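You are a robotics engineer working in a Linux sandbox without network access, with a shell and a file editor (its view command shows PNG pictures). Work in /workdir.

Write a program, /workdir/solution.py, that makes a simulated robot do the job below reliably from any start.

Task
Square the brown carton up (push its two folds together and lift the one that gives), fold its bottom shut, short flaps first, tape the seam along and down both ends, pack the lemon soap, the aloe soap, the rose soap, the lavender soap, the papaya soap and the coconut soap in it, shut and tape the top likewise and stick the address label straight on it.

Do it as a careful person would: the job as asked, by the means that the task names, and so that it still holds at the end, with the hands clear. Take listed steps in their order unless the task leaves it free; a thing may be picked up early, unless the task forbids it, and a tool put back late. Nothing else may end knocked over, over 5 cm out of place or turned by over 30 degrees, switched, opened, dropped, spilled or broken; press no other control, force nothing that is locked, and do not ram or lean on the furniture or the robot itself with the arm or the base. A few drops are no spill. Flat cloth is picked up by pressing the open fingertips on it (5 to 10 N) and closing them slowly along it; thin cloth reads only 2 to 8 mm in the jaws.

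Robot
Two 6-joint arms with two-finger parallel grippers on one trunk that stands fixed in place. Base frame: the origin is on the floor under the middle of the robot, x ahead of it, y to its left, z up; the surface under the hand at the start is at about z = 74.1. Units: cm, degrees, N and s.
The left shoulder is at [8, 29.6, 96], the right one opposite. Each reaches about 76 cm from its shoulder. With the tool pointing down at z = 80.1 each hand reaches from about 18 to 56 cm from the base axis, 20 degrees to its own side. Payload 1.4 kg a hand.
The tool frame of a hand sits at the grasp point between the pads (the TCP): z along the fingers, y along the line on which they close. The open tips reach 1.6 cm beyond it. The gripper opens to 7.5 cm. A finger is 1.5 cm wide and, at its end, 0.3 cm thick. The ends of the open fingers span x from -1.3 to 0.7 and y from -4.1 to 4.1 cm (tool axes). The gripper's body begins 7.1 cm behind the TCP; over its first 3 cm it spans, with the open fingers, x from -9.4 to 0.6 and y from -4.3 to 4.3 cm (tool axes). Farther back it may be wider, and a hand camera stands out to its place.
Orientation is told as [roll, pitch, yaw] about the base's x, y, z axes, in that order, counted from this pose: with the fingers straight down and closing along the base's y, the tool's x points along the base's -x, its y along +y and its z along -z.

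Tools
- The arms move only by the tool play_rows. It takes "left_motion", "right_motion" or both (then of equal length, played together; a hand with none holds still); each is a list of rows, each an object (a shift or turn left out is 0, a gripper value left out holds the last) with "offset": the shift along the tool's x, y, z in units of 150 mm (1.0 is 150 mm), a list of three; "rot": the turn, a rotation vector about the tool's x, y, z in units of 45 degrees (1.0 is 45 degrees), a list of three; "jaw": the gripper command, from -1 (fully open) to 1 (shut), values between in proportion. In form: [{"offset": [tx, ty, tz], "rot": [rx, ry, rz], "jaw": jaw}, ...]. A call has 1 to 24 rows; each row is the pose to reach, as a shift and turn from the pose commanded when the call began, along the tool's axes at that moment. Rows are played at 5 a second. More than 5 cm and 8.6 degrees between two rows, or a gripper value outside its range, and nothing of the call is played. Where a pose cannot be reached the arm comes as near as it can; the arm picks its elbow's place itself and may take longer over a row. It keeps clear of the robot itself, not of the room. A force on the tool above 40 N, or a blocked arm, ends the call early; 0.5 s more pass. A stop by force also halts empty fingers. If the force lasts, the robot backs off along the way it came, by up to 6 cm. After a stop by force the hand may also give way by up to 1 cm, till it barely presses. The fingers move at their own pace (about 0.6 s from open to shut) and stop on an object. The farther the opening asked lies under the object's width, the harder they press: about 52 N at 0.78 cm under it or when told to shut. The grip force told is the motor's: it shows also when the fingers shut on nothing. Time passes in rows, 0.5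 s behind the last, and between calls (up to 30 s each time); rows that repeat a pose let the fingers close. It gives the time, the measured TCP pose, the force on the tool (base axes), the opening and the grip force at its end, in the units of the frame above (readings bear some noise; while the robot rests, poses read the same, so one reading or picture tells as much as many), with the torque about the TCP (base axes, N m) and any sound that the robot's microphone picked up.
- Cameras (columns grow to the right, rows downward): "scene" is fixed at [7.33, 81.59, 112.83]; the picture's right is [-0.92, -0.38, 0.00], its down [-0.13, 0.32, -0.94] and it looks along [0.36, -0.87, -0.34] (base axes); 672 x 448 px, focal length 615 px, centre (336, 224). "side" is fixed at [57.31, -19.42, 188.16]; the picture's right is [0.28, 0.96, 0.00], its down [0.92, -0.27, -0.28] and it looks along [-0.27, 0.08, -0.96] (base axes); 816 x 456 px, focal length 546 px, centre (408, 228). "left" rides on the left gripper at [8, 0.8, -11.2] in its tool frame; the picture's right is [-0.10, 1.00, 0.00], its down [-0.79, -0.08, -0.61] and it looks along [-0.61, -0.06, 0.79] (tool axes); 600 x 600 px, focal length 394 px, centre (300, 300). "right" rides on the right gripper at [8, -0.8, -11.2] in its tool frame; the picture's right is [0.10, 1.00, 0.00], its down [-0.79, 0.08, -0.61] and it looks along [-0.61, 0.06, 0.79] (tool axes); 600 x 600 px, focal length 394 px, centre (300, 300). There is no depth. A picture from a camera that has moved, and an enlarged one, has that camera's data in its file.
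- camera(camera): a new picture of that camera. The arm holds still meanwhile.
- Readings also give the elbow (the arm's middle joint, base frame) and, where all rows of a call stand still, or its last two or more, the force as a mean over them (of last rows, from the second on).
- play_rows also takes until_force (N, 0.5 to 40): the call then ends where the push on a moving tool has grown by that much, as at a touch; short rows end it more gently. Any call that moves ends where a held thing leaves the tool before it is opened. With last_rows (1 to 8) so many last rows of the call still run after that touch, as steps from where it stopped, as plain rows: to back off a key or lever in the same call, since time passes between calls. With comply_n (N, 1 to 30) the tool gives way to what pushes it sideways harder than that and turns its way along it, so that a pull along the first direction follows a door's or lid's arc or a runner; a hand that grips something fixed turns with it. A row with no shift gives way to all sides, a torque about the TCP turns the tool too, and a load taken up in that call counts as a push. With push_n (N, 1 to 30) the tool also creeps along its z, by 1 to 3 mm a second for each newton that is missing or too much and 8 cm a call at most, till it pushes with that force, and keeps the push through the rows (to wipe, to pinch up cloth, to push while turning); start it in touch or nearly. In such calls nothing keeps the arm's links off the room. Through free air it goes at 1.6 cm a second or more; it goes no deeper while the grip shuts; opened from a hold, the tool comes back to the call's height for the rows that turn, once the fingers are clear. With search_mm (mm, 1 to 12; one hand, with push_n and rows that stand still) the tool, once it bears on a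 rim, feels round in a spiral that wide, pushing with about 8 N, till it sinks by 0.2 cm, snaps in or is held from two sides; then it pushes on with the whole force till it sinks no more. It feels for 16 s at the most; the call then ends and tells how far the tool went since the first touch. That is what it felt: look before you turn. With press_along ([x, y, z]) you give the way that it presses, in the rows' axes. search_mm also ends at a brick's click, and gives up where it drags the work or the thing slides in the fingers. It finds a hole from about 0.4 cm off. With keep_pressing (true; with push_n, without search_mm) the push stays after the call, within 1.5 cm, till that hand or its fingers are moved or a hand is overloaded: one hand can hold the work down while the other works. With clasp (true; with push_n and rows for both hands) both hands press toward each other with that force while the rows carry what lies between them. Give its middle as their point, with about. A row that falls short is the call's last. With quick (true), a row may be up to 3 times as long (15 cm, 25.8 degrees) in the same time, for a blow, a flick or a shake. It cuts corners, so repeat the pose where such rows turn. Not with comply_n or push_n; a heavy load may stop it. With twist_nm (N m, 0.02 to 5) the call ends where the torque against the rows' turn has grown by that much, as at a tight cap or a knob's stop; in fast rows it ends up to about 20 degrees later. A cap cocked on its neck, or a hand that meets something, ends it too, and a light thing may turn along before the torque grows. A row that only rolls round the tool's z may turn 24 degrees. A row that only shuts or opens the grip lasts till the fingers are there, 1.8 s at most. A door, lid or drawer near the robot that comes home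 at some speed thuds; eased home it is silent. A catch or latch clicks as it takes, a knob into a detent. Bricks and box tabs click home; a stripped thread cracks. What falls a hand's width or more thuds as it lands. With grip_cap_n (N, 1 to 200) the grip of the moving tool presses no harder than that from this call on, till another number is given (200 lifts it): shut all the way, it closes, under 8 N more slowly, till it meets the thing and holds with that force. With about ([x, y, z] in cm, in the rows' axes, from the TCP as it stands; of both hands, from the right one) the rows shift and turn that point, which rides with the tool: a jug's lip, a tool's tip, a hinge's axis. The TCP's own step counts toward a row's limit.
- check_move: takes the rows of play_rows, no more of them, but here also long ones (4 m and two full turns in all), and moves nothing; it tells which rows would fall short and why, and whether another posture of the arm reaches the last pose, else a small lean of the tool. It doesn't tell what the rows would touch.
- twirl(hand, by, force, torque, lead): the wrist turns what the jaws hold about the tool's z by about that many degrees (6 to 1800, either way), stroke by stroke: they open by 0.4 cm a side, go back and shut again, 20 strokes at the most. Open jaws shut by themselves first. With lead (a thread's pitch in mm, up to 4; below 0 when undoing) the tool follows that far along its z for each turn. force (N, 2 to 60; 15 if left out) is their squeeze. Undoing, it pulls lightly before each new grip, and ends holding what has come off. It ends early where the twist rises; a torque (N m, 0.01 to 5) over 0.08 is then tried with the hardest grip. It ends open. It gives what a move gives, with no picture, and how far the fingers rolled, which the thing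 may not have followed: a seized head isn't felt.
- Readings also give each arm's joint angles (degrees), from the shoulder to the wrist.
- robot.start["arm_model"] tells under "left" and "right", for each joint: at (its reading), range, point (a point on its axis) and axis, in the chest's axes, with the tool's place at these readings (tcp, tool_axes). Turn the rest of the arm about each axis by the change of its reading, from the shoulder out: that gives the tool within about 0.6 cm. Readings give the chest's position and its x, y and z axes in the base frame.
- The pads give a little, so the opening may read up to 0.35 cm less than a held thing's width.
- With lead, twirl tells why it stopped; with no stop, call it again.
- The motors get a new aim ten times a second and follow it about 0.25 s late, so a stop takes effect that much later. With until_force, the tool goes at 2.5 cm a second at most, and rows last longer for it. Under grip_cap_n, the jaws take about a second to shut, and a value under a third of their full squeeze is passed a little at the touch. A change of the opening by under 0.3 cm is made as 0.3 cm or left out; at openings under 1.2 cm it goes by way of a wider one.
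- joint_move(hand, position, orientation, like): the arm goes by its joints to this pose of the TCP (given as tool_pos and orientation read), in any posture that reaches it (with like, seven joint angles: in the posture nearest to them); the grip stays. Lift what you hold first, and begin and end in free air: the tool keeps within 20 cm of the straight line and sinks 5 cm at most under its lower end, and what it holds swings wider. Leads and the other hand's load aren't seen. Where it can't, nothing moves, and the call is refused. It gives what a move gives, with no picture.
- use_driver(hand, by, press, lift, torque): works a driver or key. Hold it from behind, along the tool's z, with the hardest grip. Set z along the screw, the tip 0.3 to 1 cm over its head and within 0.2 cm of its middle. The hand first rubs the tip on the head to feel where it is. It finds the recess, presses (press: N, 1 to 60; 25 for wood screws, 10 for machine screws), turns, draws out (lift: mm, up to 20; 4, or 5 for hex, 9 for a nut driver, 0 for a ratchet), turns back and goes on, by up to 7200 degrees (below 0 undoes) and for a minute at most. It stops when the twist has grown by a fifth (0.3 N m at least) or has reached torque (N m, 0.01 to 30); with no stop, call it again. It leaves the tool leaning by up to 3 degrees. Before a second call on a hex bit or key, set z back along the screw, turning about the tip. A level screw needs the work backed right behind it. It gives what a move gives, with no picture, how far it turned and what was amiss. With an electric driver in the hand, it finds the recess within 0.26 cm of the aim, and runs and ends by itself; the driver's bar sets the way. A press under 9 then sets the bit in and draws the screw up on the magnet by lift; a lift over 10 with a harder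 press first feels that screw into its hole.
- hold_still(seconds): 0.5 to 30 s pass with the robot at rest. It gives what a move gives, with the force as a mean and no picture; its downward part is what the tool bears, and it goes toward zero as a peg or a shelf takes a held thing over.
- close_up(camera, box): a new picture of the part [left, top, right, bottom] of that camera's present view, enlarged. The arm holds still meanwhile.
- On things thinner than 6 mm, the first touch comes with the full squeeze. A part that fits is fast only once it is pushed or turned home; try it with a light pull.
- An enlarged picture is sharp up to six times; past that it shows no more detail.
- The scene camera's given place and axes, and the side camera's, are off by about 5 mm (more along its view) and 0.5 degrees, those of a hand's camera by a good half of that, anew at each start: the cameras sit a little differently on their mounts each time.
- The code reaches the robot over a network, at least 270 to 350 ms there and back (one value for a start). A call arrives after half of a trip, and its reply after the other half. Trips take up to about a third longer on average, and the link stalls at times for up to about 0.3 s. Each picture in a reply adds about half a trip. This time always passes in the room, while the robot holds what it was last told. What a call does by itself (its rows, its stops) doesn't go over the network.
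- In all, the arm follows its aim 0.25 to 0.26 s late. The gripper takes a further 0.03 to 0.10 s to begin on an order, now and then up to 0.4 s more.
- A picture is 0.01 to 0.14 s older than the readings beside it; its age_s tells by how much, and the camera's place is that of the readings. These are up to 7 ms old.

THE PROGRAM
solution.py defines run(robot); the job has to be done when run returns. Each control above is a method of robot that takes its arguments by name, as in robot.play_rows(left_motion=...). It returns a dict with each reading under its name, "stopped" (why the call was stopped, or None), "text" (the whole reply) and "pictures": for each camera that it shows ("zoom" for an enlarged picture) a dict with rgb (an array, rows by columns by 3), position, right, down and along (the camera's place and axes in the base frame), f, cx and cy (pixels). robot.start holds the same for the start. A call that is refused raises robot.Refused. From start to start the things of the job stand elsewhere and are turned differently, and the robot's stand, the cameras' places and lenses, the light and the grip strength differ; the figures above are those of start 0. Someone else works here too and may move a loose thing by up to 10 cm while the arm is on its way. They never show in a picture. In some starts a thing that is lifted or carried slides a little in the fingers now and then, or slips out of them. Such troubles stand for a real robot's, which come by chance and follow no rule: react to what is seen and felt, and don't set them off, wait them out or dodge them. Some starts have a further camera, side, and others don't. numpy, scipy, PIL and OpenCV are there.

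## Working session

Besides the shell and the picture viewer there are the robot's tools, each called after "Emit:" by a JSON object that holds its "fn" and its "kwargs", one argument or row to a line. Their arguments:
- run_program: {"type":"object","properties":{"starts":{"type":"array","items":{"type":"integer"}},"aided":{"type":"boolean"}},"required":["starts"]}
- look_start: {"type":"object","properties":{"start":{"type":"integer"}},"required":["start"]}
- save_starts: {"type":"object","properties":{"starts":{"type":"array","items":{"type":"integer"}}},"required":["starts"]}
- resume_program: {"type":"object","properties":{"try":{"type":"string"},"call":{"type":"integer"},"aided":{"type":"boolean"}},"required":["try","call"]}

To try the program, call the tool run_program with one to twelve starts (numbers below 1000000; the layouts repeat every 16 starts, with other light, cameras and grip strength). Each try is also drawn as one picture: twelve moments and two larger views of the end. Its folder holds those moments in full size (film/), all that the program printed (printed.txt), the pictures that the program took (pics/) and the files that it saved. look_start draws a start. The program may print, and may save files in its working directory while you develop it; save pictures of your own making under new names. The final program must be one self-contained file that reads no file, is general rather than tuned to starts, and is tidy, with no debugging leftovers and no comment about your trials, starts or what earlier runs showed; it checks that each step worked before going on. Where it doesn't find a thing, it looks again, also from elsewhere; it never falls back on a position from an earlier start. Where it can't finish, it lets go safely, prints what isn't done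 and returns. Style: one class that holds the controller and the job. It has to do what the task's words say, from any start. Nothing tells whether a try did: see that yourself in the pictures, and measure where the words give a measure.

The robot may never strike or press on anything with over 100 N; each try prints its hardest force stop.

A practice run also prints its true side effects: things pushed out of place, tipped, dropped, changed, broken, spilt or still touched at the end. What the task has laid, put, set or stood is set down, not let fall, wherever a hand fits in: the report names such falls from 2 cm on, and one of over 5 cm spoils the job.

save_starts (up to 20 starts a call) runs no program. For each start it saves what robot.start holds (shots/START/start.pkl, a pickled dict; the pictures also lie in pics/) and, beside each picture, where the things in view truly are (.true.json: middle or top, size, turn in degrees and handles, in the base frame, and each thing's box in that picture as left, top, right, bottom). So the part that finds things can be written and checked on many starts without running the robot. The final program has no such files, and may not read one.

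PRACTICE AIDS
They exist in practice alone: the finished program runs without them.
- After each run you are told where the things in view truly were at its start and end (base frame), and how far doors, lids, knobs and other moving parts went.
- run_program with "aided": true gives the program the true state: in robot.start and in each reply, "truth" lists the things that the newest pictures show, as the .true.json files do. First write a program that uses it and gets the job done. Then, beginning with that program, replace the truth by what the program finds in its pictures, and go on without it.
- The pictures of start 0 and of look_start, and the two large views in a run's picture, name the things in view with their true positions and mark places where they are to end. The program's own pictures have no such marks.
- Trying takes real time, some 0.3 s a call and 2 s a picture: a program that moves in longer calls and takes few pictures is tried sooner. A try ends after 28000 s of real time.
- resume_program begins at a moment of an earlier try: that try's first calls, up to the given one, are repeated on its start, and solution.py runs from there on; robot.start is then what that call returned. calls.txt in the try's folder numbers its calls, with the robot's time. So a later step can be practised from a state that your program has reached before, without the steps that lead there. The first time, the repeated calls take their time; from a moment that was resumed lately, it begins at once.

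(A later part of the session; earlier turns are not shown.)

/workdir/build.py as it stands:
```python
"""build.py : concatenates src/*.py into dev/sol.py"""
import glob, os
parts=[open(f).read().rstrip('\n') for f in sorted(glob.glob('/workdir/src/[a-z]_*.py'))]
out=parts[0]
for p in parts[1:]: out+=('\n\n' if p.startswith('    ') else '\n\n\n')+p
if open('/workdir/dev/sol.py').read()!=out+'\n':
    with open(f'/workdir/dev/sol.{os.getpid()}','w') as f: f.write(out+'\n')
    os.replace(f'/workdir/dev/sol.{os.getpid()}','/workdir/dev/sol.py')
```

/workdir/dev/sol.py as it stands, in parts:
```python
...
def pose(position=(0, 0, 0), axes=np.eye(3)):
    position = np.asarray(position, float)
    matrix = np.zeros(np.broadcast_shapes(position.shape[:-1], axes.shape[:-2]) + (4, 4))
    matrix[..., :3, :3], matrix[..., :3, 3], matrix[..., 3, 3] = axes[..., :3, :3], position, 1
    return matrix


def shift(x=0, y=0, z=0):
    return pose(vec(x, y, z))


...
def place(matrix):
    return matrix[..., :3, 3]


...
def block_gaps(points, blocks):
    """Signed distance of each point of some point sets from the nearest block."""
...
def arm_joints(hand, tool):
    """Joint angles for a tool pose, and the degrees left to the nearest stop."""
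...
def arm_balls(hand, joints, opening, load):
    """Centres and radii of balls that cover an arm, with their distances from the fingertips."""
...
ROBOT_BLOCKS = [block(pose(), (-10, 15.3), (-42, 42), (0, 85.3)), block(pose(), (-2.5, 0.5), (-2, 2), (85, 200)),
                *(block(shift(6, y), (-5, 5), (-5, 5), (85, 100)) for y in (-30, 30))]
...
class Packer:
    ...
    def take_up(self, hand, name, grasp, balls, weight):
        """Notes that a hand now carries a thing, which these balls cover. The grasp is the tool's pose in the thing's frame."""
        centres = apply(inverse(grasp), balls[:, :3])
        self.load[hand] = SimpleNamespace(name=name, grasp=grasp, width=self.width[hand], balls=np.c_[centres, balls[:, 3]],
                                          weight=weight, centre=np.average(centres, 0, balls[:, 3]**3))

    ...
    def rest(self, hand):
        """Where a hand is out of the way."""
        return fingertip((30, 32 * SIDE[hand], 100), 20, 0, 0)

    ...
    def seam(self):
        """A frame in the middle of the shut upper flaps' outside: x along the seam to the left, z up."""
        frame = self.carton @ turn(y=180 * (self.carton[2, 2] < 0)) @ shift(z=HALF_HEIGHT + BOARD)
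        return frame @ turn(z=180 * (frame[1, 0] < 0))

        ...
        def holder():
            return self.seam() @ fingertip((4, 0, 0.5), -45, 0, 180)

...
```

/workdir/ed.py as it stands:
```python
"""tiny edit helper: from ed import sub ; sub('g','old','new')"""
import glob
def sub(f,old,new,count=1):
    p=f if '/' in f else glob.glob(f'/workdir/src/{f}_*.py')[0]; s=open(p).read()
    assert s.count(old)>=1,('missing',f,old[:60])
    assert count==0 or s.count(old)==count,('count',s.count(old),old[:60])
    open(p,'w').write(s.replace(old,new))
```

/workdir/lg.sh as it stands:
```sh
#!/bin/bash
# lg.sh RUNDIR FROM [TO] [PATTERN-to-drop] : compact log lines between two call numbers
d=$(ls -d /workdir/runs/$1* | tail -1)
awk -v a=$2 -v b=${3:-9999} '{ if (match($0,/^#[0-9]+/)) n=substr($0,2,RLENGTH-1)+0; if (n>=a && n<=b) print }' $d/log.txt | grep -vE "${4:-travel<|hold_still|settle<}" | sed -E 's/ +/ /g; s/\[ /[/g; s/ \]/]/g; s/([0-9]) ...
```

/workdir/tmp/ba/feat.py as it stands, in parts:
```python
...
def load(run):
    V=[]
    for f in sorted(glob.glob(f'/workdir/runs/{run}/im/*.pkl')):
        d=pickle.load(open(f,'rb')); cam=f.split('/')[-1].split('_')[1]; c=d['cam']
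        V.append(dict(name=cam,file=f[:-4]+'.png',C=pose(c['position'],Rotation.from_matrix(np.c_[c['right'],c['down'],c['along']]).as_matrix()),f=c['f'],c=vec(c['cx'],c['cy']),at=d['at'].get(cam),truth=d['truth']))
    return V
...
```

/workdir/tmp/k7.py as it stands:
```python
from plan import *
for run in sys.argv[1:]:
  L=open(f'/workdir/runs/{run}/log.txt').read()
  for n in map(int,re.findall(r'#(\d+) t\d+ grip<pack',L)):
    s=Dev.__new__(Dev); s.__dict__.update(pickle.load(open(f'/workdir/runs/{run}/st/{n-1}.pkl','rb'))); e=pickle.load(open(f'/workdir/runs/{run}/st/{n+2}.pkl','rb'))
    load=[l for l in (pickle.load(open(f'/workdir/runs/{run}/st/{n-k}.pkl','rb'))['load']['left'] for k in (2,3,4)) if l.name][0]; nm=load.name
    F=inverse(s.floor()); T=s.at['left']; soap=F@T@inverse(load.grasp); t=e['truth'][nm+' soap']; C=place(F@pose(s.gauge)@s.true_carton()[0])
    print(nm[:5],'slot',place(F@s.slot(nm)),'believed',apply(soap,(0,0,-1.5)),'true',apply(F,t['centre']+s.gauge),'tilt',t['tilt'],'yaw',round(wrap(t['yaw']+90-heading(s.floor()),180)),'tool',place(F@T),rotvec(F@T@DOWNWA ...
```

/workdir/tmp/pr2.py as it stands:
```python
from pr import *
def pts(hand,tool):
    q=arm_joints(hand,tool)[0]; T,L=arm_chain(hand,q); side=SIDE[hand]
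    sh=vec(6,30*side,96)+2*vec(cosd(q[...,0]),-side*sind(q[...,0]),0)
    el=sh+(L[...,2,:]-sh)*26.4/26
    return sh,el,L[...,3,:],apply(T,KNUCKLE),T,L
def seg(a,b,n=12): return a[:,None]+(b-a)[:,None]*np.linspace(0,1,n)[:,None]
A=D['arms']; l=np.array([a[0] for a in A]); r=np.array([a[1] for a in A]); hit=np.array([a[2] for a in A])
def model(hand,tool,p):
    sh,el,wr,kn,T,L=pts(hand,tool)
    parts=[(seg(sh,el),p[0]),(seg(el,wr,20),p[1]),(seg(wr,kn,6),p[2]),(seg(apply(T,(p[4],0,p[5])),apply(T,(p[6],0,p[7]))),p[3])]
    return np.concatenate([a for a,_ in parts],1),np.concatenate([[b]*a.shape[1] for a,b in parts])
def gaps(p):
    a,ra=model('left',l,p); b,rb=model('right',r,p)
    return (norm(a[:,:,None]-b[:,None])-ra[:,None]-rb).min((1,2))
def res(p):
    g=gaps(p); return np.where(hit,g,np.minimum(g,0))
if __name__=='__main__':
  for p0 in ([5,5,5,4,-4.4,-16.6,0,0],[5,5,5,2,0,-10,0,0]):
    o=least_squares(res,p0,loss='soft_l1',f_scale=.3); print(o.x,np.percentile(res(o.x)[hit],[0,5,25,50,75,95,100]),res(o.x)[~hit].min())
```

View /workdir/tmp/m.png

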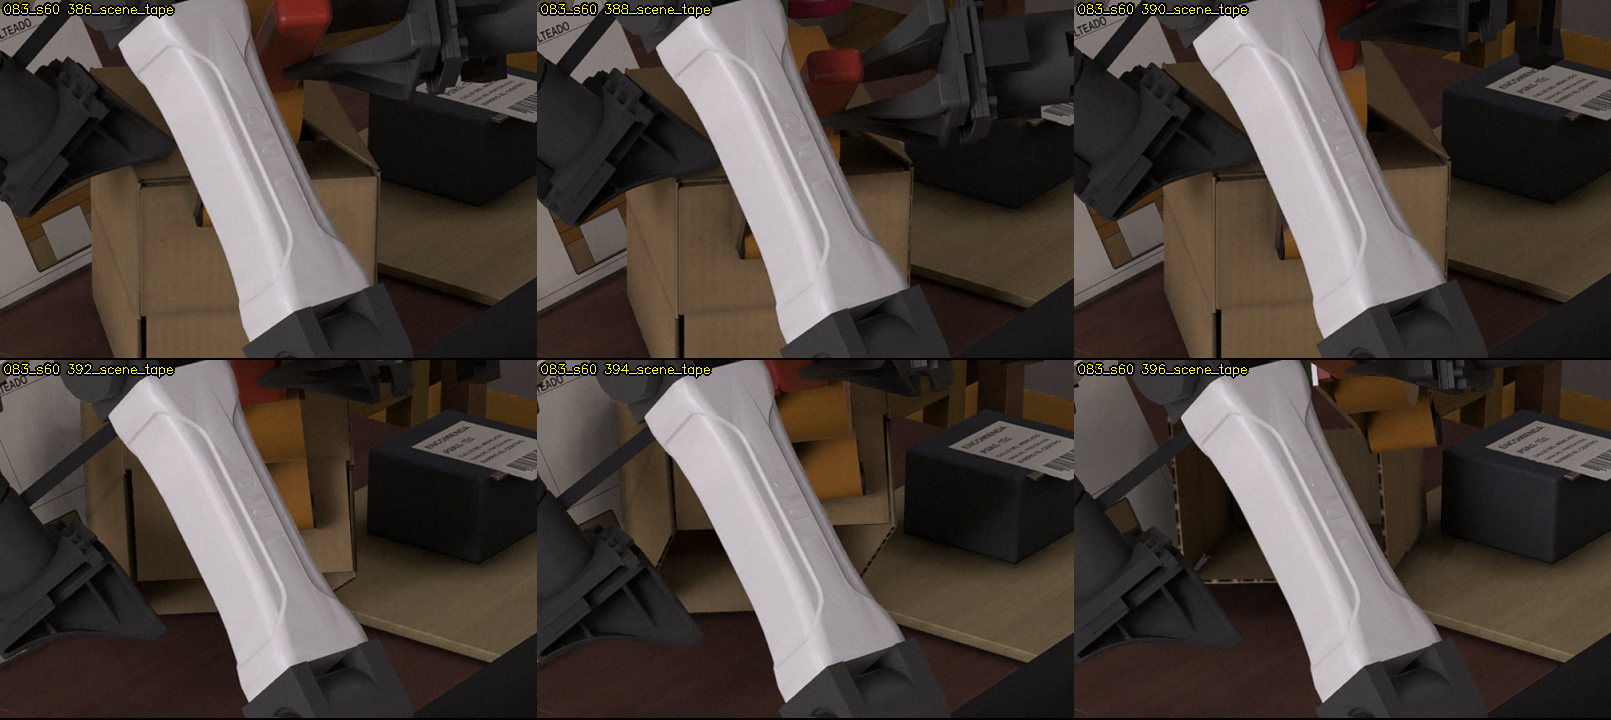

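```bash
cd /workdir && for r in 083_start61 083_start51 083_start62 075_start40; do echo $r; CUT=300 ./lg.sh $r 0 9999 | grep -E -A9 "GUN \[13.1 -1.5" | grep -E "roll<(tape|<gen)|GUN \[1(2.6 -4|3.3)" | sed -E 's/ t[0-9]+ / /; s/ e\[[^]]*\]//g; s/ w[0-9.]+//g; s/believed.*carton//; s/\|R \[[^]]*\]//' | cut -c1-150; grep -h "^touch left" runs/$r/log.txt | tr '\n' ' '; echo; done
```

```text
083_start61
#369 roll<tape  F[-5 4 -2] |L [38.1 0 93.9] F[4 -3 18] ; rip, rip
#370 GUN [12.6 -4.1 40 -7 -2] roller [12.4 0.5 -4.8]  moved [-0.1 -0.2 -0.1] 1
#371 roll<<genexpr>  F[-4 6 -5] |L [38.1 0 93.9] F[4 -4 18] ; snap
#372 GUN [13.3 -3.5 60 -7 0] roller [12.8 0.6 -5]  moved [0 -0.2 -0.1] 2
#373 roll<tape  F[0 0 -5] |L [38.3 -0.1 93.9] F[1 0 16] 
#881 roll<tape  F[-5 5 -3] |L [39.2 1.6 86.1] F[4 -2 13] ; rip, rip
#882 GUN [12.6 -4.1 40 -7 -2] roller [12.4 1.1 -4.6]  moved [0.1 -0.3 -0.3] 0
#883 roll<<genexpr>  F[-4 6 -5] |L [39.2 1.6 86.1] F[5 -2 14] ; snap
#884 GUN [13.3 -3.5 60 -7 0] roller [13 1.2 -4.7]  moved [0.1 -0.3 -0.3] 0
#885 roll<tape  F[1 -1 -5] |L [39.3 1.4 86.1] F[2 0 14] 
touch left [-23.8 -34.7  96.3] 2.3 touch left [-27.1 -31.1  81.2] 2.2 touch left [17.2 -4.7 55.7] 0.6 
083_start51
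#353 roll<tape  F[-4 4 -3] |L [39.6 5.3 94.3] F[3 -2 18] ; rip, rip
#354 GUN [12.6 -4.1 40 -7 -2] roller [12.4 0.6 -4.7]  moved [-0.1 -0.1 -0.1] 1
#355 roll<<genexpr>  F[-4 5 -7] |L [39.6 5.3 94.3] F[4 -3 18] ; snap
#356 GUN [13.3 -3.5 60 -7 0] roller [12.9 0.5 -5]  moved [-0.1 -0.1 -0.1] 1
#357 roll<tape  F[-1 -2 -5] |L [39.6 5.2 94.3] F[0 1 18] 
#844 roll<tape  F[-6 5 -3] |L [41.1 6.9 86.4] F[4 -1 15] ; rip, rip
#845 GUN [12.6 -4.1 40 -7 -2] roller [12.3 0.5 -4.8]  moved [0 0 -0.3] 0
#846 roll<<genexpr>  F[-4 6 -5] |L [41.1 6.9 86.4] F[3 -2 14] ; snap, rip, snap
#847 GUN [13.3 -3.5 60 -7 0] roller [13 0.7 -5.3]  moved [0 0 -0.3] 0
#848 roll<tape  F[-1 0 -5] |L [41.2 6.8 86.5] F[0 1 14] 
touch left [-20.9 -38.3  95. ] 2.4 touch left [ -9.9 -42.  110. ] 2.6 touch left [12.4 -2.2 60.8] 0.5 
083_start62
#350 roll<tape  F[-6 6 -2] |L [38.9 1.4 94.5] F[3 -3 16] ; rip, rip
#351 GUN [12.6 -4.1 40 -7 -2] roller [12.4 0.6 -4.4]  moved [-0.1 -0.1 -0.1] 0
#352 roll<<genexpr>  F[-3 7 -6] |L [39 1.4 94.5] F[2 -4 16] ; snap
#353 GUN [13.3 -3.5 60 -7 0] roller [12.9 0.7 -4.6]  moved [0.1 -0.1 -0.1] 1
#354 roll<tape  F[0 -2 -6] |L [39.1 1.3 94.6] F[0 0 16] 
touch left [-13.1 -41.7 110. ] 2.7 
075_start40
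#338 roll<tape  F[-3 5 -2] |L [39.3 1.6 93.2] F[1 -3 18] ; rip
#339 GUN [12.6 -4.1 40 -7 -2] roller [12.4 0.5 -4]  moved [0.1 -0.1 -0.1] 0
#340 roll<<genexpr>  F[-4 7 -4] |L [39.3 1.5 93.2] F[2 -4 17] ; rip, snap
#341 GUN [13.3 -3.5 60 -7 0] roller [12.8 0.8 -4.5]  moved [0.2 -0.1 -0.1] 1
#342 roll<tape  F[-1 -1 -5] |L [39.5 1.4 93.2] F[0 1 20] 
#977 roll<tape  F[-5 7 -3] |L [41 3 85.4] F[1 -3 14] ; rip
#978 GUN [12.6 -4.1 40 -7 -2] roller [12.2 0.4 -4.2]  moved [-0.1 0 -0.3] 0
#979 roll<<genexpr>  F[-3 8 -5] |L [41 3 85.4] F[1 -2 14] ; rip, snap
#980 GUN [13.3 -3.5 60 -7 0] roller [13 0.7 -4.7]  moved [-0.1 0 -0.3] 0
#981 roll<tape  F[1 -2 -3] |L [41.1 2.7 85.5] F[0 0 14] 
touch left [ -4.1 -42.  -20.3] 3.6 touch left [ -7.4 -42.  -26.9] 3.3 touch left [ 12.5 -22.2 -10.4] 0.6 
```

```bash
cd /workdir && cat > tmp/b1.py <<'E'
import sys; sys.path.insert(0,'/workdir/dev')
from hook import *
run=sys.argv[1]
for n in map(int,sys.argv[2:]):
    d=pickle.load(open(f'/workdir/runs/{run}/st/{n}.pkl','rb'))
    for k in('reading','at'):
        q=arm_joints('right',d[k]['right'])[0]
        c,r,_=arm_balls('right',q,d['opening']['right'],np.zeros((0,4)))
        g=np.array([block_gaps(c,[b])-r for b in ROBOT_BLOCKS])
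        print(n,k,q,place(d[k]['right']),[(j,int(g[j].argmin()),round(float(g[j].min()),1),c[g[j].argmin()]) for j in (0,2)])
E
python3 tmp/b1.py 083_start60 314 315 334 341; grep -n "grip<pick_up |R" runs/083_start{50,61,62}/log.txt | cut -c1-110; cat tmp/pr5.py | head -50
```

```text
314 reading [-60.6   4.5 141.   33.9  83.9  64.6] [ 21.4 -45.7  82. ] [(0, 18, 2.3, array([ 17.8, -44.1,  85.5])), (2, 39, 5.8, array([  7.5, -32.7, 110. ]))]
314 at [-57.4   5.9 140.5  36.5  84.6  64.2] [ 21.5 -44.   81.7] [(0, 18, 1.8, array([ 18. , -42.8,  85.5])), (2, 39, 5.7, array([  7.8, -32.9, 109.9]))]
315 reading [-61.    6.  141.6  31.7  83.8  64.4] [ 21.3 -45.9  81.2] [(0, 21, 2.0, array([ 17.1, -44.4,  86.7])), (2, 39, 5.7, array([  7.7, -33. , 109.9]))]
315 at [-57.8   7.3 141.1  34.4  84.5  64.1] [ 21.5 -44.2  81. ] [(0, 21, 1.5, array([ 17.4, -43.2,  86.7])), (2, 39, 5.7, array([  8. , -33.2, 109.9]))]
334 reading [-61.1   6.4 142.1  30.4  83.4  64.2] [ 21.4 -46.   81. ] [(0, 21, 2.0, array([ 17.2, -44.5,  86.4])), (2, 39, 5.7, array([  7.7, -33.1, 109.9]))]
334 at [-57.9   7.7 141.5  32.9  84.2  63.9] [ 21.6 -44.3  80.7] [(0, 21, 1.4, array([ 17.5, -43.3,  86.4])), (2, 39, 5.7, array([  8.1, -33.3, 109.9]))]
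341 reading [-61.2   6.7 142.   30.4  83.7  64.1] [ 21.3 -46.   80.9] [(0, 24, 3.9, array([ 17.7, -45.7,  89.4])), (2, 39, 5.7, array([  7.7, -33.2, 109.9]))]
341 at [-58.    8.  141.5  33.   84.4  63.8] [ 21.5 -44.3  80.6] [(0, 24, 3.4, array([ 18.2, -44.6,  89.3])), (2, 39, 5.7, array([  8.1, -33.3, 109.9]))]
runs/083_start50/log.txt:237:#270 t610 grip<pick_up |R [34.5 -34.5 78.4] e[0.3 -0. 0.3] F[-1 -1 2] w2.2  
runs/083_start50/log.txt:256:#291 t646 grip<pick_up |R [24.3 -50.4 78.4] e[0.3 -0.1 0.3] F[0 1 0] w2.2  
runs/083_start50/log.txt:309:#347 t747 grip<pick_up |R [24. -50.5 78.5] e[0.3 -0.2 0.3] F[0 0 1] w2.2  
runs/083_start50/log.txt:362:#403 t847 grip<pick_up |R [24.5 -49.7 78.5] e[0.4 -0.2 0.4] F[1 0 2] w2.2  
runs/083_start50/log.txt:414:#458 t948 grip<pick_up |R [24.2 -50. 78.3] e[0.3 -0.1 0.2] F[0 0 2] w2.2  
runs/083_start50/log.txt:464:#511 t1046 grip<pick_up |R [24.3 -49.8 78.4] e[0.3 -0.1 0.3] F[1 1 1] w2.2  
runs/083_start50/log.txt:515:#565 t1144 grip<pick_up |R [24.3 -49.7 78.4] e[0.3 -0.1 0.4] F[0 0 2] w2.2  
runs/083_start50/log.txt:569:#622 t1246 grip<pick_up |R [24.1 -49.9 78.4] e[0.3 -0.2 0.3] F[0 0 1] w2.2  
runs/083_start50/log.txt:621:#677 t1346 grip<pick_up |R [24.6 -49.2 78.5] e[0.3 -0.3 0.3] F[0 -1 2] w2.2  
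runs/083_start61/log.txt:249:#301 t664 grip<pick_up |R [37.9 -33.2 77.7] e[0.3 -0. 0.5] F[0 -1 2] w2.2  
runs/083_start61/log.txt:268:#323 t702 grip<pick_up |R [33.1 -49.9 77.8] e[0.2 -0. 0.6] F[0 0 2] w2.2  
runs/083_start61/log.txt:731:#833 t1751 grip<pick_up |R [32.8 -48.3 77.6] e[0.2 -0.3 0.6] F[0 -1 2] w2.2  
runs/083_start61/log.txt:805:#918 t1914 grip<pick_up |R [32.8 -48.9 77.8] e[0.4 -0.1 0.5] F[1 -1 4] w2.2  
runs/083_start62/log.txt:229:#283 t644 grip<pick_up |R [34.8 -32.7 78.5] e[0.2 0. 0.4] F[0 -1 3] w2.2  
runs/083_start62/log.txt:248:#305 t683 grip<pick_up |R [23.8 -48.1 78.5] e[0.3 -0.2 0.3] F[0 0 1] w2.2  
from pr2 import *
def balls(hand,tool,op): return arm_balls(hand,arm_joints(hand,tool)[0],op,NO_LOAD.balls)[:2]
a,ra=balls('left',l,0); b,rb=balls('right',r,2.2)
sh,el,wr,kn,T,L=pts('left',l)
x=unit(L[:,4]-L[:,3]); y=unit(np.cross(Z,sh-vec(6,30,96))); F=pose(wr,np.stack([x,y,np.cross(x,y)],-1))
loc=np.einsum('nij,nkj->nki',inverse(F)[:,:3,:3],b)+place(inverse(F))[:,None]
G=norm(a[:,:,None]-b[:,None])-ra[:,None]-rb
G[:,:33,:39]=99; G[:,34:39,:39]=99
k=0
for n in np.argsort(-G.min((1,2))):
    if hit[n] and G[n].min()>2.5:
        i,j=np.unravel_index(G[n].argmin(),G[n].shape); k+=1
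        if k%2: print(names[i],j,loc[n,j],round(G[n].min(),1),end=' | ' if k%6!=5 else '\n')
G[:,41:48]=99; rest=G.min((1,2))
for d in (0,7,14):
  for R in (6.5,7.5,8.5):
    xs=vec(0,4,8,12,16,20,24); c=vec(xs,0,xs*sind(d)); rad=np.interp(xs,(0,4,10,24),(4.2,4.2,R-1,R))
    g=np.minimum((norm(loc[:,:,None]-c)-rad-rb[:,None]).min((1,2)),rest); own=hit&(g<rest)
    print(d,R,own.sum(),np.percentile(g[own],[0,5,25,50,75,95,100]))
```

```bash
cd /workdir && cat tmp/plan.py; cd tmp; python3 plan.py 12 2 14 13
```

```text
import sys; sys.path.insert(0,'/workdir/dev')
from hook import *
def make(n):
    s=Dev.__new__(Dev); s.dry=True; s.n=0; s.__dict__.update(pickle.load(open(f'/workdir/tmp/found{n}.pkl','rb')))
    s.opening={h:0 for h in SIDE}; s.load={h:NO_LOAD for h in SIDE}; s.at={h:s.rest(h) for h in SIDE}; s.aim=dict(s.at); s.doubts=[]; s.tries=Counter(); s.taped=[]; s.packed=[]
    s.__dict__.setdefault('flaps',np.zeros((2,4))); s.choose_station(); return s
def canvas(): return np.full((400,640,3),255,np.uint8)
def P(p): return (int(300-4.2*p[1]),int(390-4.2*p[0]))
def draw(im,blocks,col):
    for m,h in blocks:
        pts=np.array([P(apply(m,h*sg)) for sg in vec(*np.meshgrid((-1,1),(-1,1),(-1,1))).reshape(8,3)])
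        cv2.polylines(im,[cv2.convexHull(pts)],True,col,1)
def hand(im,s,h,T,col):
    c,r,_=s.balls(h,T)
    for a,b in zip(c[:39],r): cv2.circle(im,P(a),int(4.2*b),col,1)
if __name__=='__main__':
    ims=[]
    for n in map(int,sys.argv[1:]):
        s=make(n); s.plan_gun(); im=canvas(); draw(im,s.room(),(0,0,0)); draw(im,table_shape(s.frame('table edge')),(180,180,180))
        draw(im,[block(s.station,(-11,11),(-8,8),(0,1))],(0,120,200)); draw(im,[block(s.rolling_spot,(-11,11),(-8,8),(0,1))],(0,200,0)); draw(im,gun_blocks(s.gun_ready),(0,0,255))
        hand(im,s,'right',s.gun_ready@TAPING_GRASP,(255,0,0)); cv2.putText(im,str(n),(10,30),0,1,(0,0,0)); ims.append(im)
        print(n,*[s.why('right',T[None],s.rest('left')[None],[s.top()]) for T in (s.gun_home@s.carrying_grasp,s.gun_ready@s.carrying_grasp,s.gun_ready@TAPING_GRASP)],sep=' | ')
    cv2.imwrite('/workdir/tmp/m.png',np.vstack([np.hstack(ims[i:i+2]) for i in range(0,len(ims),2)]))
gun [ -8.  -14.8  56.4  14.6] 1.8Traceback (most recent call last):
  File "/workdir/tmp/plan.py", line 20, in <module>
    draw(im,[block(s.station,(-11,11),(-8,8),(0,1))],(0,120,200)); draw(im,[block(s.rolling_spot,(-11,11),(-8,8),(0,1))],(0,200,0)); draw(im,gun_blocks(s.gun_ready),(0,0,255))
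                                                                                  ^^^^^^^^^^^^^^
    val = self.func(instance)
  File "/workdir/dev/sol.py", line 1605, in rolling_spot
    return min((self.free_spot((x, y), (x, 100)) for x in (39, 42) for y in (-4, 0, 4)), key=risk)
  File "/workdir/dev/sol.py", line 1601, in risk
    cartons = np.array([self.on_table(place(spot), spot @ turn(x=angle)) for angle in range(180, 361, 45)])
                        ~~~~~~~~~~~~~^^^^^^^^^^^^^^^^^^^^^^^^^^^^^^^^^^^
  File "/workdir/dev/sol.py", line 1136, in on_table
    return pose((*(centre[:2] - self.bulk_middle(turned)[:2]), self.table - self.corners(turned)[:, 2].min()), axes)
                                ~~~~~~~~~~~~~~~~^^^^^^^^
  File "/workdir/dev/sol.py", line 1130, in bulk_middle
    corners = self.corners(carton)
  File "/workdir/dev/sol.py", line 1127, in corners
    return np.concatenate([apply(middle, signs * half) for middle, half in carton_blocks(carton, self.shear, self.flaps).values()])
                                                                                                 ^^^^^^^^^^
AttributeError: 'Dev' object has no attribute 'shear'. Did you mean: 'seam'?
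```

View /workdir/tmp/m.png

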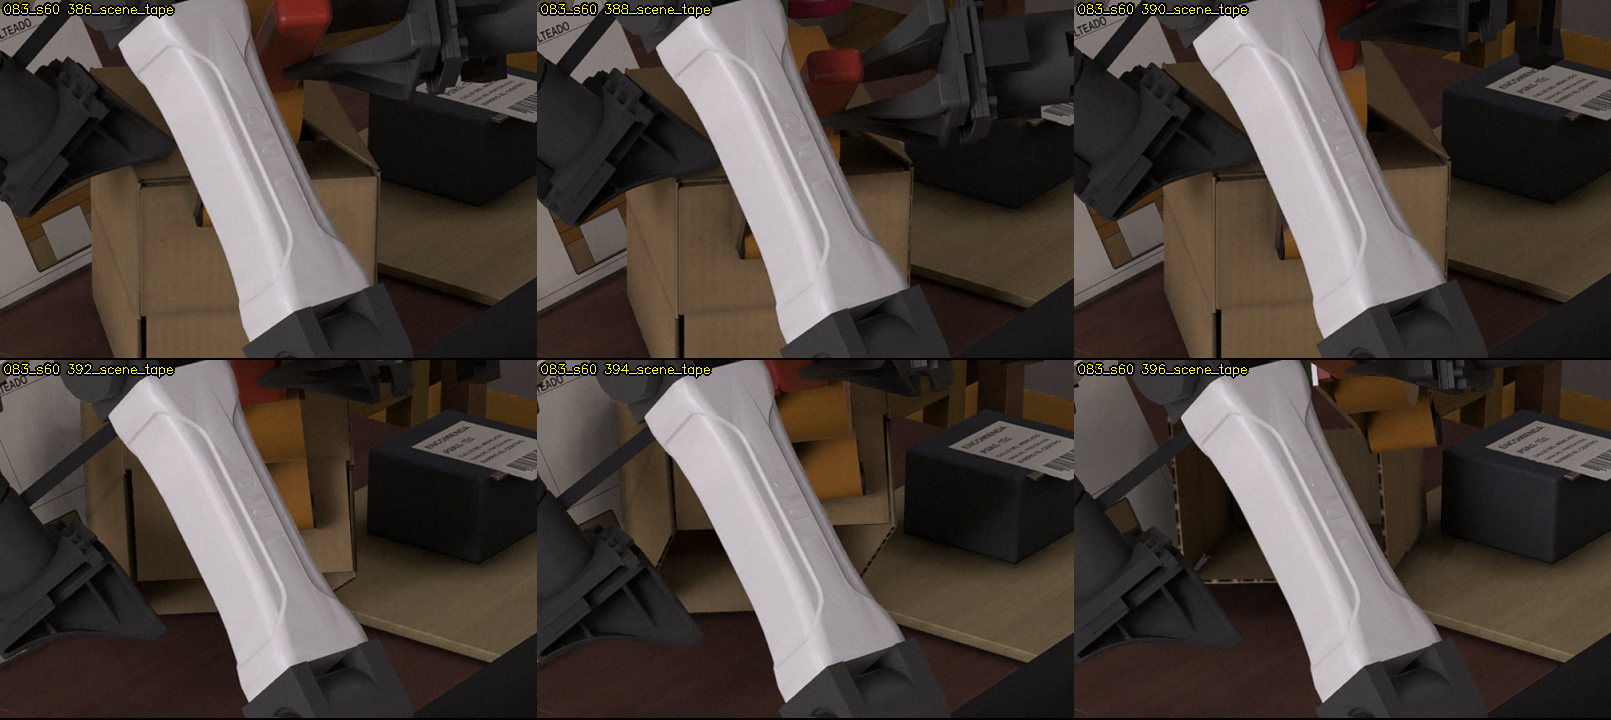

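```bash
cd /workdir/tmp && sed -i "s/ draw(im,\[block(s.rolling_spot,(-11,11),(-8,8),(0,1))\],(0,200,0));//" plan.py && python3 plan.py 12 2 14 13
```

```text
gun [ -8.  -14.8  56.4  14.6] 1.8
12 | m32@0[  0.  11. 143.  12.  90.   1.] gun 0.9 tool board 0.8 | m24@0[-39.   5. 149.  27.  75. -94.] tool board 0.8 robot 1.7 | m29@0[-55.  10. 146.  26.  84.  69.] tool board 0.7 robot 1.4 table 1.9 carton 1.9
gun [ -8.  -16.6  56.4  12.7] 4.3
2 | m42@0[ -8.  17. 133.  18.  89.  -6.] gun 0.7 tool board 0.7 table 1.9 carton 1.9 | m20@0[-44.  15. 135.  32.  77. -98.] tool board 0.7 table 1.9 carton 1.9 | m44@0[-58.  20. 131.  31.  84.  68.] tool board 0.6 table 1.8 carton 1.8
gun [ -8.  -17.9  61.4  13.2] 4.6
14 | m44@0[ -5.  18. 131.  18.  90.   0.] gun 0.7 tool board 0.8 | m19@0[-43.  13. 137.  32.  77. -99.] tool board 0.8 | m42@0[-56.  19. 133.  31.  84.  67.] tool board 0.7 table 1.9 carton 1.9
gun [ -3.8 -17.1  57.4  21.2] 6.2
13 | m42@0[ -6.  19. 133.   7.  87.  -8.] gun 1.1 tool board 0.7 table 1.9 carton 1.9 | m21@0[-37.  29. 115.  38.  69. -97.] label 1.6 tool board 0.7 table 1.9 carton 1.9 | m42@0[-44.  31. 114.  36.  84.  76.] tool board 0.6 table 1.8 carton 1.8
```

View /workdir/tmp/m.png

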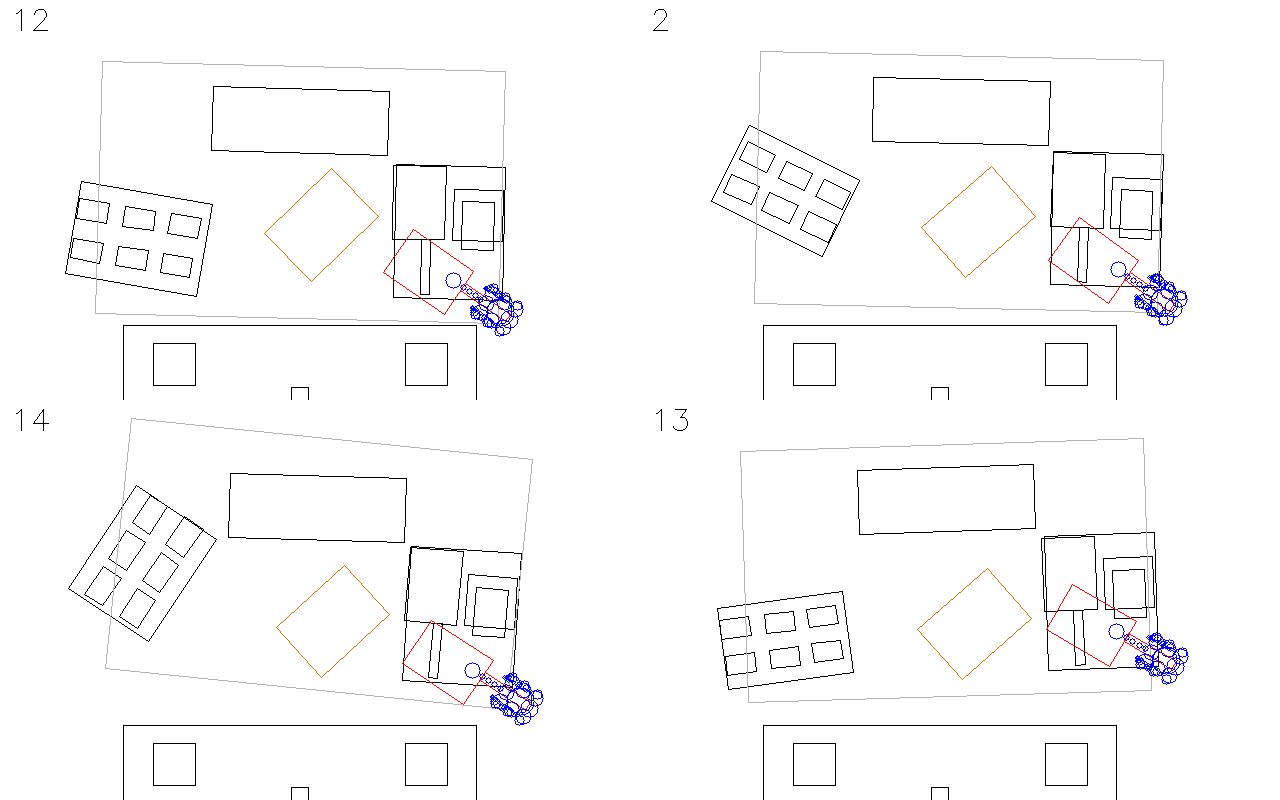

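```bash
cd /workdir && cat > tmp/e1.py <<'E'
import sys; sys.path.insert(0,'/workdir')
from ed import sub
sub('c','(-10, 15.3), (-42, 42), (0, 85.3))','(-10, 17.5), (-44, 44), (0, 87))')
E
python3 tmp/e1.py; cd tmp; python3 plan.py 12 12 2 14 | cut -c1-330; grep -n "ROBOT_BLOCKS" ../src/*.py | cut -c1-140
```

```text
gun [ -5.3 -17.2  70.1   8.3] 2.3
12 | m39@0[  0.  15. 136.  20.  90.   1.] gun 0.2 tool board 0.8 robot 1.7 | m13@0[ -35.   10.  143.   29.   82. -105.] tool board 0.8 robot 1.6 | m39@0[-53.  18. 136.  30.  85.  58.] tool board 0.7 robot 1.4 table 1.9 carton 1.9
gun [ -5.5 -17.2  70.1   9. ] 2.3
12 | m38@0[  0.  15. 137.  19.  90.   1.] gun 0.3 tool board 0.8 robot 1.5 | m13@0[ -36.   10.  143.   29.   81. -105.] tool board 0.8 robot 1.5 | m39@0[-53.  18. 136.  30.  85.  58.] tool board 0.7 robot 1.3 table 1.9 carton 1.9
gun [ -8.  -17.   58.2  14.6] 4.3
2 | m40@0[ -8.  15. 135.  16.  88.  -6.] gun 0.9 tool board 0.7 table 1.9 carton 1.9 | m16@0[ -46.   15.  134.   34.   76. -102.] tool board 0.7 table 1.9 carton 1.9 | m45@0[-58.  21. 130.  32.  85.  66.] tool board 0.6 table 1.8 carton 1.8
gun [ -8.  -17.9  61.8  16.6] 4.5
14 | m40@0[ -5.  16. 135.  13.  90.   0.] gun 1.1 tool board 0.9 | m16@0[ -45.   14.  136.   33.   74. -102.] tool board 0.9 | m42@0[-56.  19. 133.  31.  84.  67.] tool board 0.7 table 1.9 carton 1.9
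../src/c_things.py:7:ROBOT_BLOCKS = [block(pose(), (-10, 17.5), (-44, 44), (0, 87)), block(pose(), (-2.5, 0.5), (-2, 2), (85, 200)),
../src/e_control.py:173:        return ROBOT_BLOCKS + [part for name, parts in self.furniture.items() if name not in but for part in parts]
../src/f_look.py:24:        view.free = free_range(view, ROBOT_BLOCKS, balls, hulls)
../src/g_square.py:93:                hand, tip(hand, *arc[hand][:2], lean=lean), ROBOT_BLOCKS, self.room() + panels, self.rest(OTHER[hand])
../src/i_tape.py:14:            risk = sum(self.risk("right", lifts @ tools, ROBOT_BLOCKS + self.furniture["label"], other=self.rest("left")
```

```bash
cd /workdir && cat > tmp/e1.py <<'E'
import sys; sys.path.insert(0,'/workdir')
from ed import sub
sub('i','other=self.rest("left"), clear=1.5)\n                       for tools','other=self.rest("left"))\n                       for tools')
sub('e','self.take_up(hand, name, grasp, balls, weight)','self.take_up(hand, name, shift(z=place(self.at[hand])[2] - place(tool)[2]) @ grasp, balls, weight)')
sub('i','shift(z=4) @ holder() @ shift(z=-3)]})','pose(self.seam()[:3, :3] @ (6, 0, 3)) @ holder()]})')
E
python3 tmp/e1.py; cd tmp; python3 k7.py ../runs/083_start6{1,2} ../runs/083_start51 | cut -c1-150; cd ..; CUT=190 ./lg.sh 083_start62 440 9999 | grep -E "STEP|TROUBLE|carry |SEEK" | tr '\n' ';' | sed 's/#//g'
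```

```text
lemon slot [-6.2 -3.   1.4] believed [-6.4 -3.1  2. ] true [-6.  -3.   1.5] tilt 0 yaw -1 tool [-4.7 -3.   3.5] [-5. 24.] F [-0.  1.  3.] C [ 0.  -0.1
aloe slot [-6.2  3.   1.4] believed [-6.3  3.1  2. ] true [-6.   3.1  1.5] tilt 0 yaw 0 tool [-3.6  2.9  3.4] [ 6. 17.] F [-2.  1.  3.] C [-0.   0.1]
rose slot [ 2.2 -3.   2. ] believed [ 0.7 -3.2  3. ] true [ 0.7 -3.7  1.4] tilt 3 yaw 1 tool [ 3.  -3.   5.4] [-7. -6.] F [-0.  0. -1.] C [ 0.1 -0.1]
laven slot [2.4 3.1 2. ] believed [2.  2.9 3.4] true [2.4 3.1 1.5] tilt 5 yaw 0 tool [4.3 2.6 5.8] [  7. -10.] F [1. 0. 1.] C [ 0. -0.]
papay slot [-2.7 -3.   4.1] believed [-2.9 -3.1  5. ] true [-2.5 -3.   4.6] tilt 2 yaw 0 tool [-0.3 -2.9  6.7] [-7. -1.] F [-1.  2.  5.] C [0. 0.]
cocon slot [-2.7  3.1  4.1] believed [-2.8  3.3  5. ] true [-2.4  3.6  4.6] tilt 0 yaw -1 tool [-0.2  3.   6.8] [ 8. -1.] F [-0. -1.  8.] C [-0.1  0. 
lemon slot [-5.8 -3.2  1.5] believed [-5.7 -3.4  1.8] true [-5.4 -3.4  1.5] tilt 0 yaw 0 tool [-3.7 -3.2  3.1] [-9. 18.] F [-0.  0. -2.] C [-0.  -0.1]
aloe slot [-5.7  3.3  1.6] believed [-5.7  3.1  1.8] true [-5.7  2.8  1.5] tilt 0 yaw 1 tool [-3.2  3.   3. ] [ 9. 15.] F [-1.  1. -2.] C [ 0.  -0.1]
rose slot [ 3.4 -3.3  2.2] believed [ 2.3 -3.3  3.2] true [ 2.5 -3.2  1.5] tilt 4 yaw 2 tool [ 5.1 -3.   5.2] [ -9. -10.] F [-0.  1. -1.] C [0.  0.1]
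laven slot [3.7 3.3 2.1] believed [2.3 3.2 3.3] true [2.6 3.4 1.5] tilt 5 yaw 1 tool [5.  3.  5.3] [  8. -10.] F [-0.  0. -1.] C [-0. -0.]
papay slot [-1.9 -3.3  4.6] believed [-1.9 -3.3  6. ] true [-1.2 -3.4  4.5] tilt 0 yaw 4 tool [ 1.1 -2.9  8.4] [-11.   2.] F [-0. -0. -1.] C [-0.  -0.
lemon slot [-5.9 -3.2  1.5] believed [-5.8 -3.1  2. ] true [-5.8 -3.1  1.6] tilt 1 yaw 0 tool [-4.8 -2.9  3.4] [-8. 27.] F [-0.  0.  0.] C [-0.   0.1]
aloe slot [-5.9  3.2  1.5] believed [-6.3  3.4  2.6] true [-6.1  3.3  1.6] tilt 0 yaw 0 tool [-5.3  3.1  4. ] [ 8. 28.] F [-3.  1.  3.] C [-0.1  0.1]
rose slot [ 3.2 -3.2  2.1] believed [ 2.1 -3.3  3.1] true [ 2.1 -3.1  1.5] tilt 5 yaw 0 tool [ 4.7 -3.1  5.3] [-8. -9.] F [ 1. -0. -1.] C [-0.2  0.1]
laven slot [3.1 3.2 2.1] believed [2.  2.9 3.5] true [2.4 3.4 1.5] tilt 5 yaw 2 tool [4.6 2.7 5.7] [ 8. -9.] F [ 2. -0.  0.] C [-0.1 -0. ]
papay slot [-2.  -3.2  4.5] believed [-2.  -3.2  5.3] true [-1.9 -3.3  4.7] tilt 1 yaw -2 tool [ 0.1 -3.   6.8] [-11.  -1.] F [ 1. -0.  1.] C [-0.2  0
cocon slot [-2.1  3.2  4.5] believed [-1.9  3.3  5.1] true [-1.9  3.6  4.7] tilt 1 yaw 0 tool [0.2 3.  6.6] [11. -2.] F [ 0. -2.  2.] C [-0.2  0.2]
442 STEP drag;463 STEP pack lemon;carry lemon [-1.2 15.5 1.2 -0.4 3.1 -8.7] 3.8;466 SEEK lemon [48.3 46.4 78.9 -33.2 4.9] q1.00 err[0.1 -0.4 -0.3] -0.2;497 STEP pack aloe;carry aloe [-1.8 13.3 -0.5 -0.3 2 9.5] 3.9;500 SEEK aloe [42.8 38.7 79.1 -32.9 5.1] q0.99 err[-0.1 -0.1 -0.1] 0.1;529 STEP pack rose;carry rose [-2.8 2 8.4 -0.8 -15 -9] 8.3;533 SEEK rose [56.9 41 79 -33.6 5] q0.99 err[0.1 -0.2 -0.2] -0.6;563 STEP pack lavender;carry lavender [-2.8 1.6 6.9 -0.9 -15 8] 8.2;567 SEEK lavender [51.6 33 79.1 -32.3 5] q1.00 err[0.1 -0.2 -0.2] 0.7;599 STEP pack papaya;carry papaya [-2.8 17.5 13.2 -0.6 -15 -11.2] 6.6;603 SEEK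 papaya [65.6 35.3 78.9 -34.1 5.1] q1.00 err[0.2 -0.4 -0.3] -1.1;633 STEP pack coconut;carry coconut [-1 13.3 5.4 -0.9 -11.5 12] 4.0;636 SEEK coconut [60.1 27.4 79 -33.1 5.1] q0.99 err[0 -0.1 -0.3] -0.1;655 TROUBLE something holds the hand up;655 STEP recover;665 SEEK coconut [60.2 27.4 79 -33.4 5.2] q0.99 err[0 0.1 -0.3] -0.4;672 STEP pack coconut;carry coconut [-1.3 13.3 5.1 -0.8 -11.7 12] 4.3;676 SEEK coconut [60.1 27.1 79 -34.5 5.2] q0.99 err[0 -0.1 -0.3] -1.5;700 TROUBLE something holds the hand up;700 STEP recover;703 TROUBLE stopped in row 19 (left hand): the held thing left the tool; the commanded pose is now the measured one;703 STEP recover;708 SEEK coconut [49.2 25.5 80.6 -36.9 5.1] q0.92 err[-0.1 0.1 1.7] -2.9;715 STEP pack coconut;carry coconut [-1 2.4 -0.9 -0.8 -2.5 12] 2.9;718 SEEK coconut [48.2 26.3 80.6 -36.5 5.1] q0.90 err[-1.2 0.9 1.7] -2.5;723 TROUBLE the fingers missed the coconut;723 STEP recover;731 STEP pack coconut;carry coconut [-1.4 2 1.7 -0.1 -3.1 12] 2.9;734 SEEK coconut [47 25.2 80.6 -36.1 5.1] q0.94 err[-1.3 1.3 2] 0.9;734 TROUBLE the coconut has moved;734 STEP recover;742 STEP pack coconut;carry coconut [-1.2 1.9 -1.2 -0.1 -2.6 12] 2.9;745 SEEK coconut [47 25 80.6 -38.5 5.1] q0.94 err[-1.3 1.1 2] -1.5;750 TROUBLE the fingers missed the coconut;750 STEP recover;759 STEP pack coconut;carry coconut [-1.3 1.5 0.8 -0.8 -2.7 12] 2.8;763 SEEK coconut [46.6 24.8 80.6 -31.2 5] q0.97 err[-1.2 1.5 2.5] -1.2;768 TROUBLE the fingers missed the coconut;768 STEP recover;776 STEP pack coconut;carry coconut [-1.4 1.5 1.7 -0.8 -2.9 11.9] 2.7;779 SEEK coconut [46.4 24.6 80.7 -30 5] q0.98 err[-1.5 1.3 2.5] -0.0;784 TROUBLE the fingers missed the coconut;784 STEP recover;792 STEP pack coconut;carry coconut [-1.3 1.6 1.1 -0.7 -2.6 11.6] 2.7;795 SEEK coconut [46.3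 24.5 80.7 -30.1 5] q0.98 err[-1.5 1.3 2.5] -0.1;800 TROUBLE the fingers missed the coconut;800 STEP recover;
```

```bash
cd /workdir && CUT=150 ./lg.sh 083_start62 618 655 'travel<|hold_still|carry|SEEK' | sed -E 's/ t[0-9]+ / /'; ls runs/083_start62/im | tail -4;  ls runs/083_start51/im | grep packed; ls runs/083_start61/im | grep packed; ls runs/083_start62/pics | awk -F_ '$1>=630 && $1<=660' | tr '\n' ' '; head -c 600 runs/083_start62/calls.txt
```

```text
#618 settle<steer |L [34.2 2.4 86.9] e[-0.1 0.2 0.3] F[-1 0 -2] w5.4 
#619 steer<pack |L [36.1 0.5 84.7] e[0 0.1 0.5] F[-1 2 -1] w5.4 
#620 steer<pack |L [37.1 3.7 86.9] e[0 0.2 -0.4] F[1 -2 -1] w5.4 
#621 settle<steer |L [37 3.6 87.3] e[-0.1 0.2 -0.5] F[0 0 -1] w5.4 
#622 steer<pack |L [37.2 3.5 85.5] e[0.1 0 0.8] F[-1 2 -2] w5.4 
#623 settle<steer |L [37.1 3.7 84.2] e[0 0 0.6] F[0 0 -1] w5.4 
#624 grip<pack |L [37.1 3.7 84.1] e[0 0 0.4] F[0 0 0] w6.3 
#625 pack<attempt |L [35.1 1.4 99.8] e[0 0 -0.3] F[1 -2 0] w6.3 
#626 shot left packed: C[36.1 0.8 80.3] u135 z[0.1 0 57.3] sh89 top[0 2 1 0] 
#633 FIT q0.79 C[35.9 0.8 80.5] u135 sh89 bot[90 90 90 90] top[-1 2 2 -2] err[0 0 0.2] 0.1 sh0 f[-1 0 1 -2]
#633 STEP pack coconut
#637 steer<pick_up |L [58.2 28.5 82.3] e[-0.4 0.3 0.5] F[-2 1 0] w7.1 
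#638 settle<steer |L [58.7 28.1 81.8] e[-0.2 0.2 0.5] F[-3 0 0] w7.1 
#639 steer<pick_up |L [59.1 28.1 80.8] e[0.2 0.1 1.1] F[0 0 0] w7.1 
#640 settle<steer |L [58.5 28.2 79.7] e[0.2 0.1 0.9] F[0 1 0] w7.1 
#641 pick_up<take_soap |L [58.5 28.2 79] e[0.2 0 1.1] F[1 1 1] w7.1 
#642 grip<pick_up |L [58.5 28.3 78.8] e[0.2 0.1 0.8] F[0 0 2] w5.3 
#643 pick_up<take_soap |L [58 28.4 80.1] e[-0.6 0.2 -1.2] F[1 0 -1] w5.3 
#644 take_soap<pack |L [57.1 28.4 85.6] e[0 0.1 -0.7] F[2 0 -1] w5.3 
#648 FIT q0.83 C[35.8 0.9 80.5] u135 sh89 bot[90 90 90 90] top[-1 2 2 -2] err[-0.1 0.1 0.2] 0.5 sh0
#649 steer<pack |L [35.2 1.6 99.8] e[0 0.1 -0.3] F[1 -1 -1] w5.3 
#650 steer<pack |L [34.2 2.5 87.4] e[0 0.2 0.5] F[-1 1 -2] w5.3 
#651 settle<steer |L [34.3 2.4 86.8] e[0 0.2 0.3] F[-1 2 -1] w5.3 
#652 steer<pack |L [36.1 0.7 86.1] e[0 0.3 2] F[-2 2 4] w5.3 
#653 settle<steer |L [36.1 0.7 86] e[0 0.4 3.5] F[-2 2 9] w5.3 
#654 settle<steer |L [36.1 0.7 86] e[0 0.3 3.5] F[-1 1 10] w5.3 
#655 pack<attempt |L [35.1 1.6 99.8] e[0 0.1 -0.3] F[0 -2 0] w5.3 
#655 TROUBLE something holds the hand up
#655 STEP recover
592_left_packed.pkl
592_left_packed.png
626_left_packed.pkl
626_left_packed.png
493_left_packed.pkl
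493_left_packed.png
530_left_packed.pkl
530_left_packed.png
564_left_packed.pkl
564_left_packed.png
599_left_packed.pkl
599_left_packed.png
632_left_packed.pkl
632_left_packed.png
667_left_packed.pkl
667_left_packed.png
509_left_packed.pkl
509_left_packed.png
544_left_packed.pkl
544_left_packed.png
576_left_packed.pkl
576_left_packed.png
609_left_packed.pkl
609_left_packed.png
670_left_packed.pkl
670_left_packed.png
705_left_packed.pkl
705_left_packed.png
631_left.json 631_left.png 632_zoom.json 632_zoom.png 633_zoom.json 633_zoom.png 647_left.json 647_left.png 652_right.json 652_right.png 653_left.json 653_left.png 654_zoom.json 654_zoom.png 655_zoom.json 655_zoom.png 659_left.json 659_left.png 1 1.1 s joint_move
2 3.4 s play_rows
3 4.5 s joint_move
4 7.8 s play_rows
5 8.2 s camera
6 10.9 s play_rows
7 11.3 s camera
8 14.3 s play_rows
9 14.7 s camera
10 18.5 s play_rows
11 18.9 s camera
12 20.8 s play_rows
13 21.1 s camera
14 24.4 s play_rows
15 24.8 s camera
16 28.3 s play_rows
17 28.6 s camera
18 33.5 s play_rows
19 33.9 s camera
20 36.5 s play_rows
21 36.9 s camera
22 38.6 s play_rows
23 39.1 s camera
24 42.4 s play_rows
25 42.8 s camera
26 44.9 s play_rows
27 45.2 s camera
28 47.1 s play_rows
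29 47.5 s camera
30 51.4 s play_rows
31 51.7 s camera
32 54.4 s play_rows
33 54.8 s came
```

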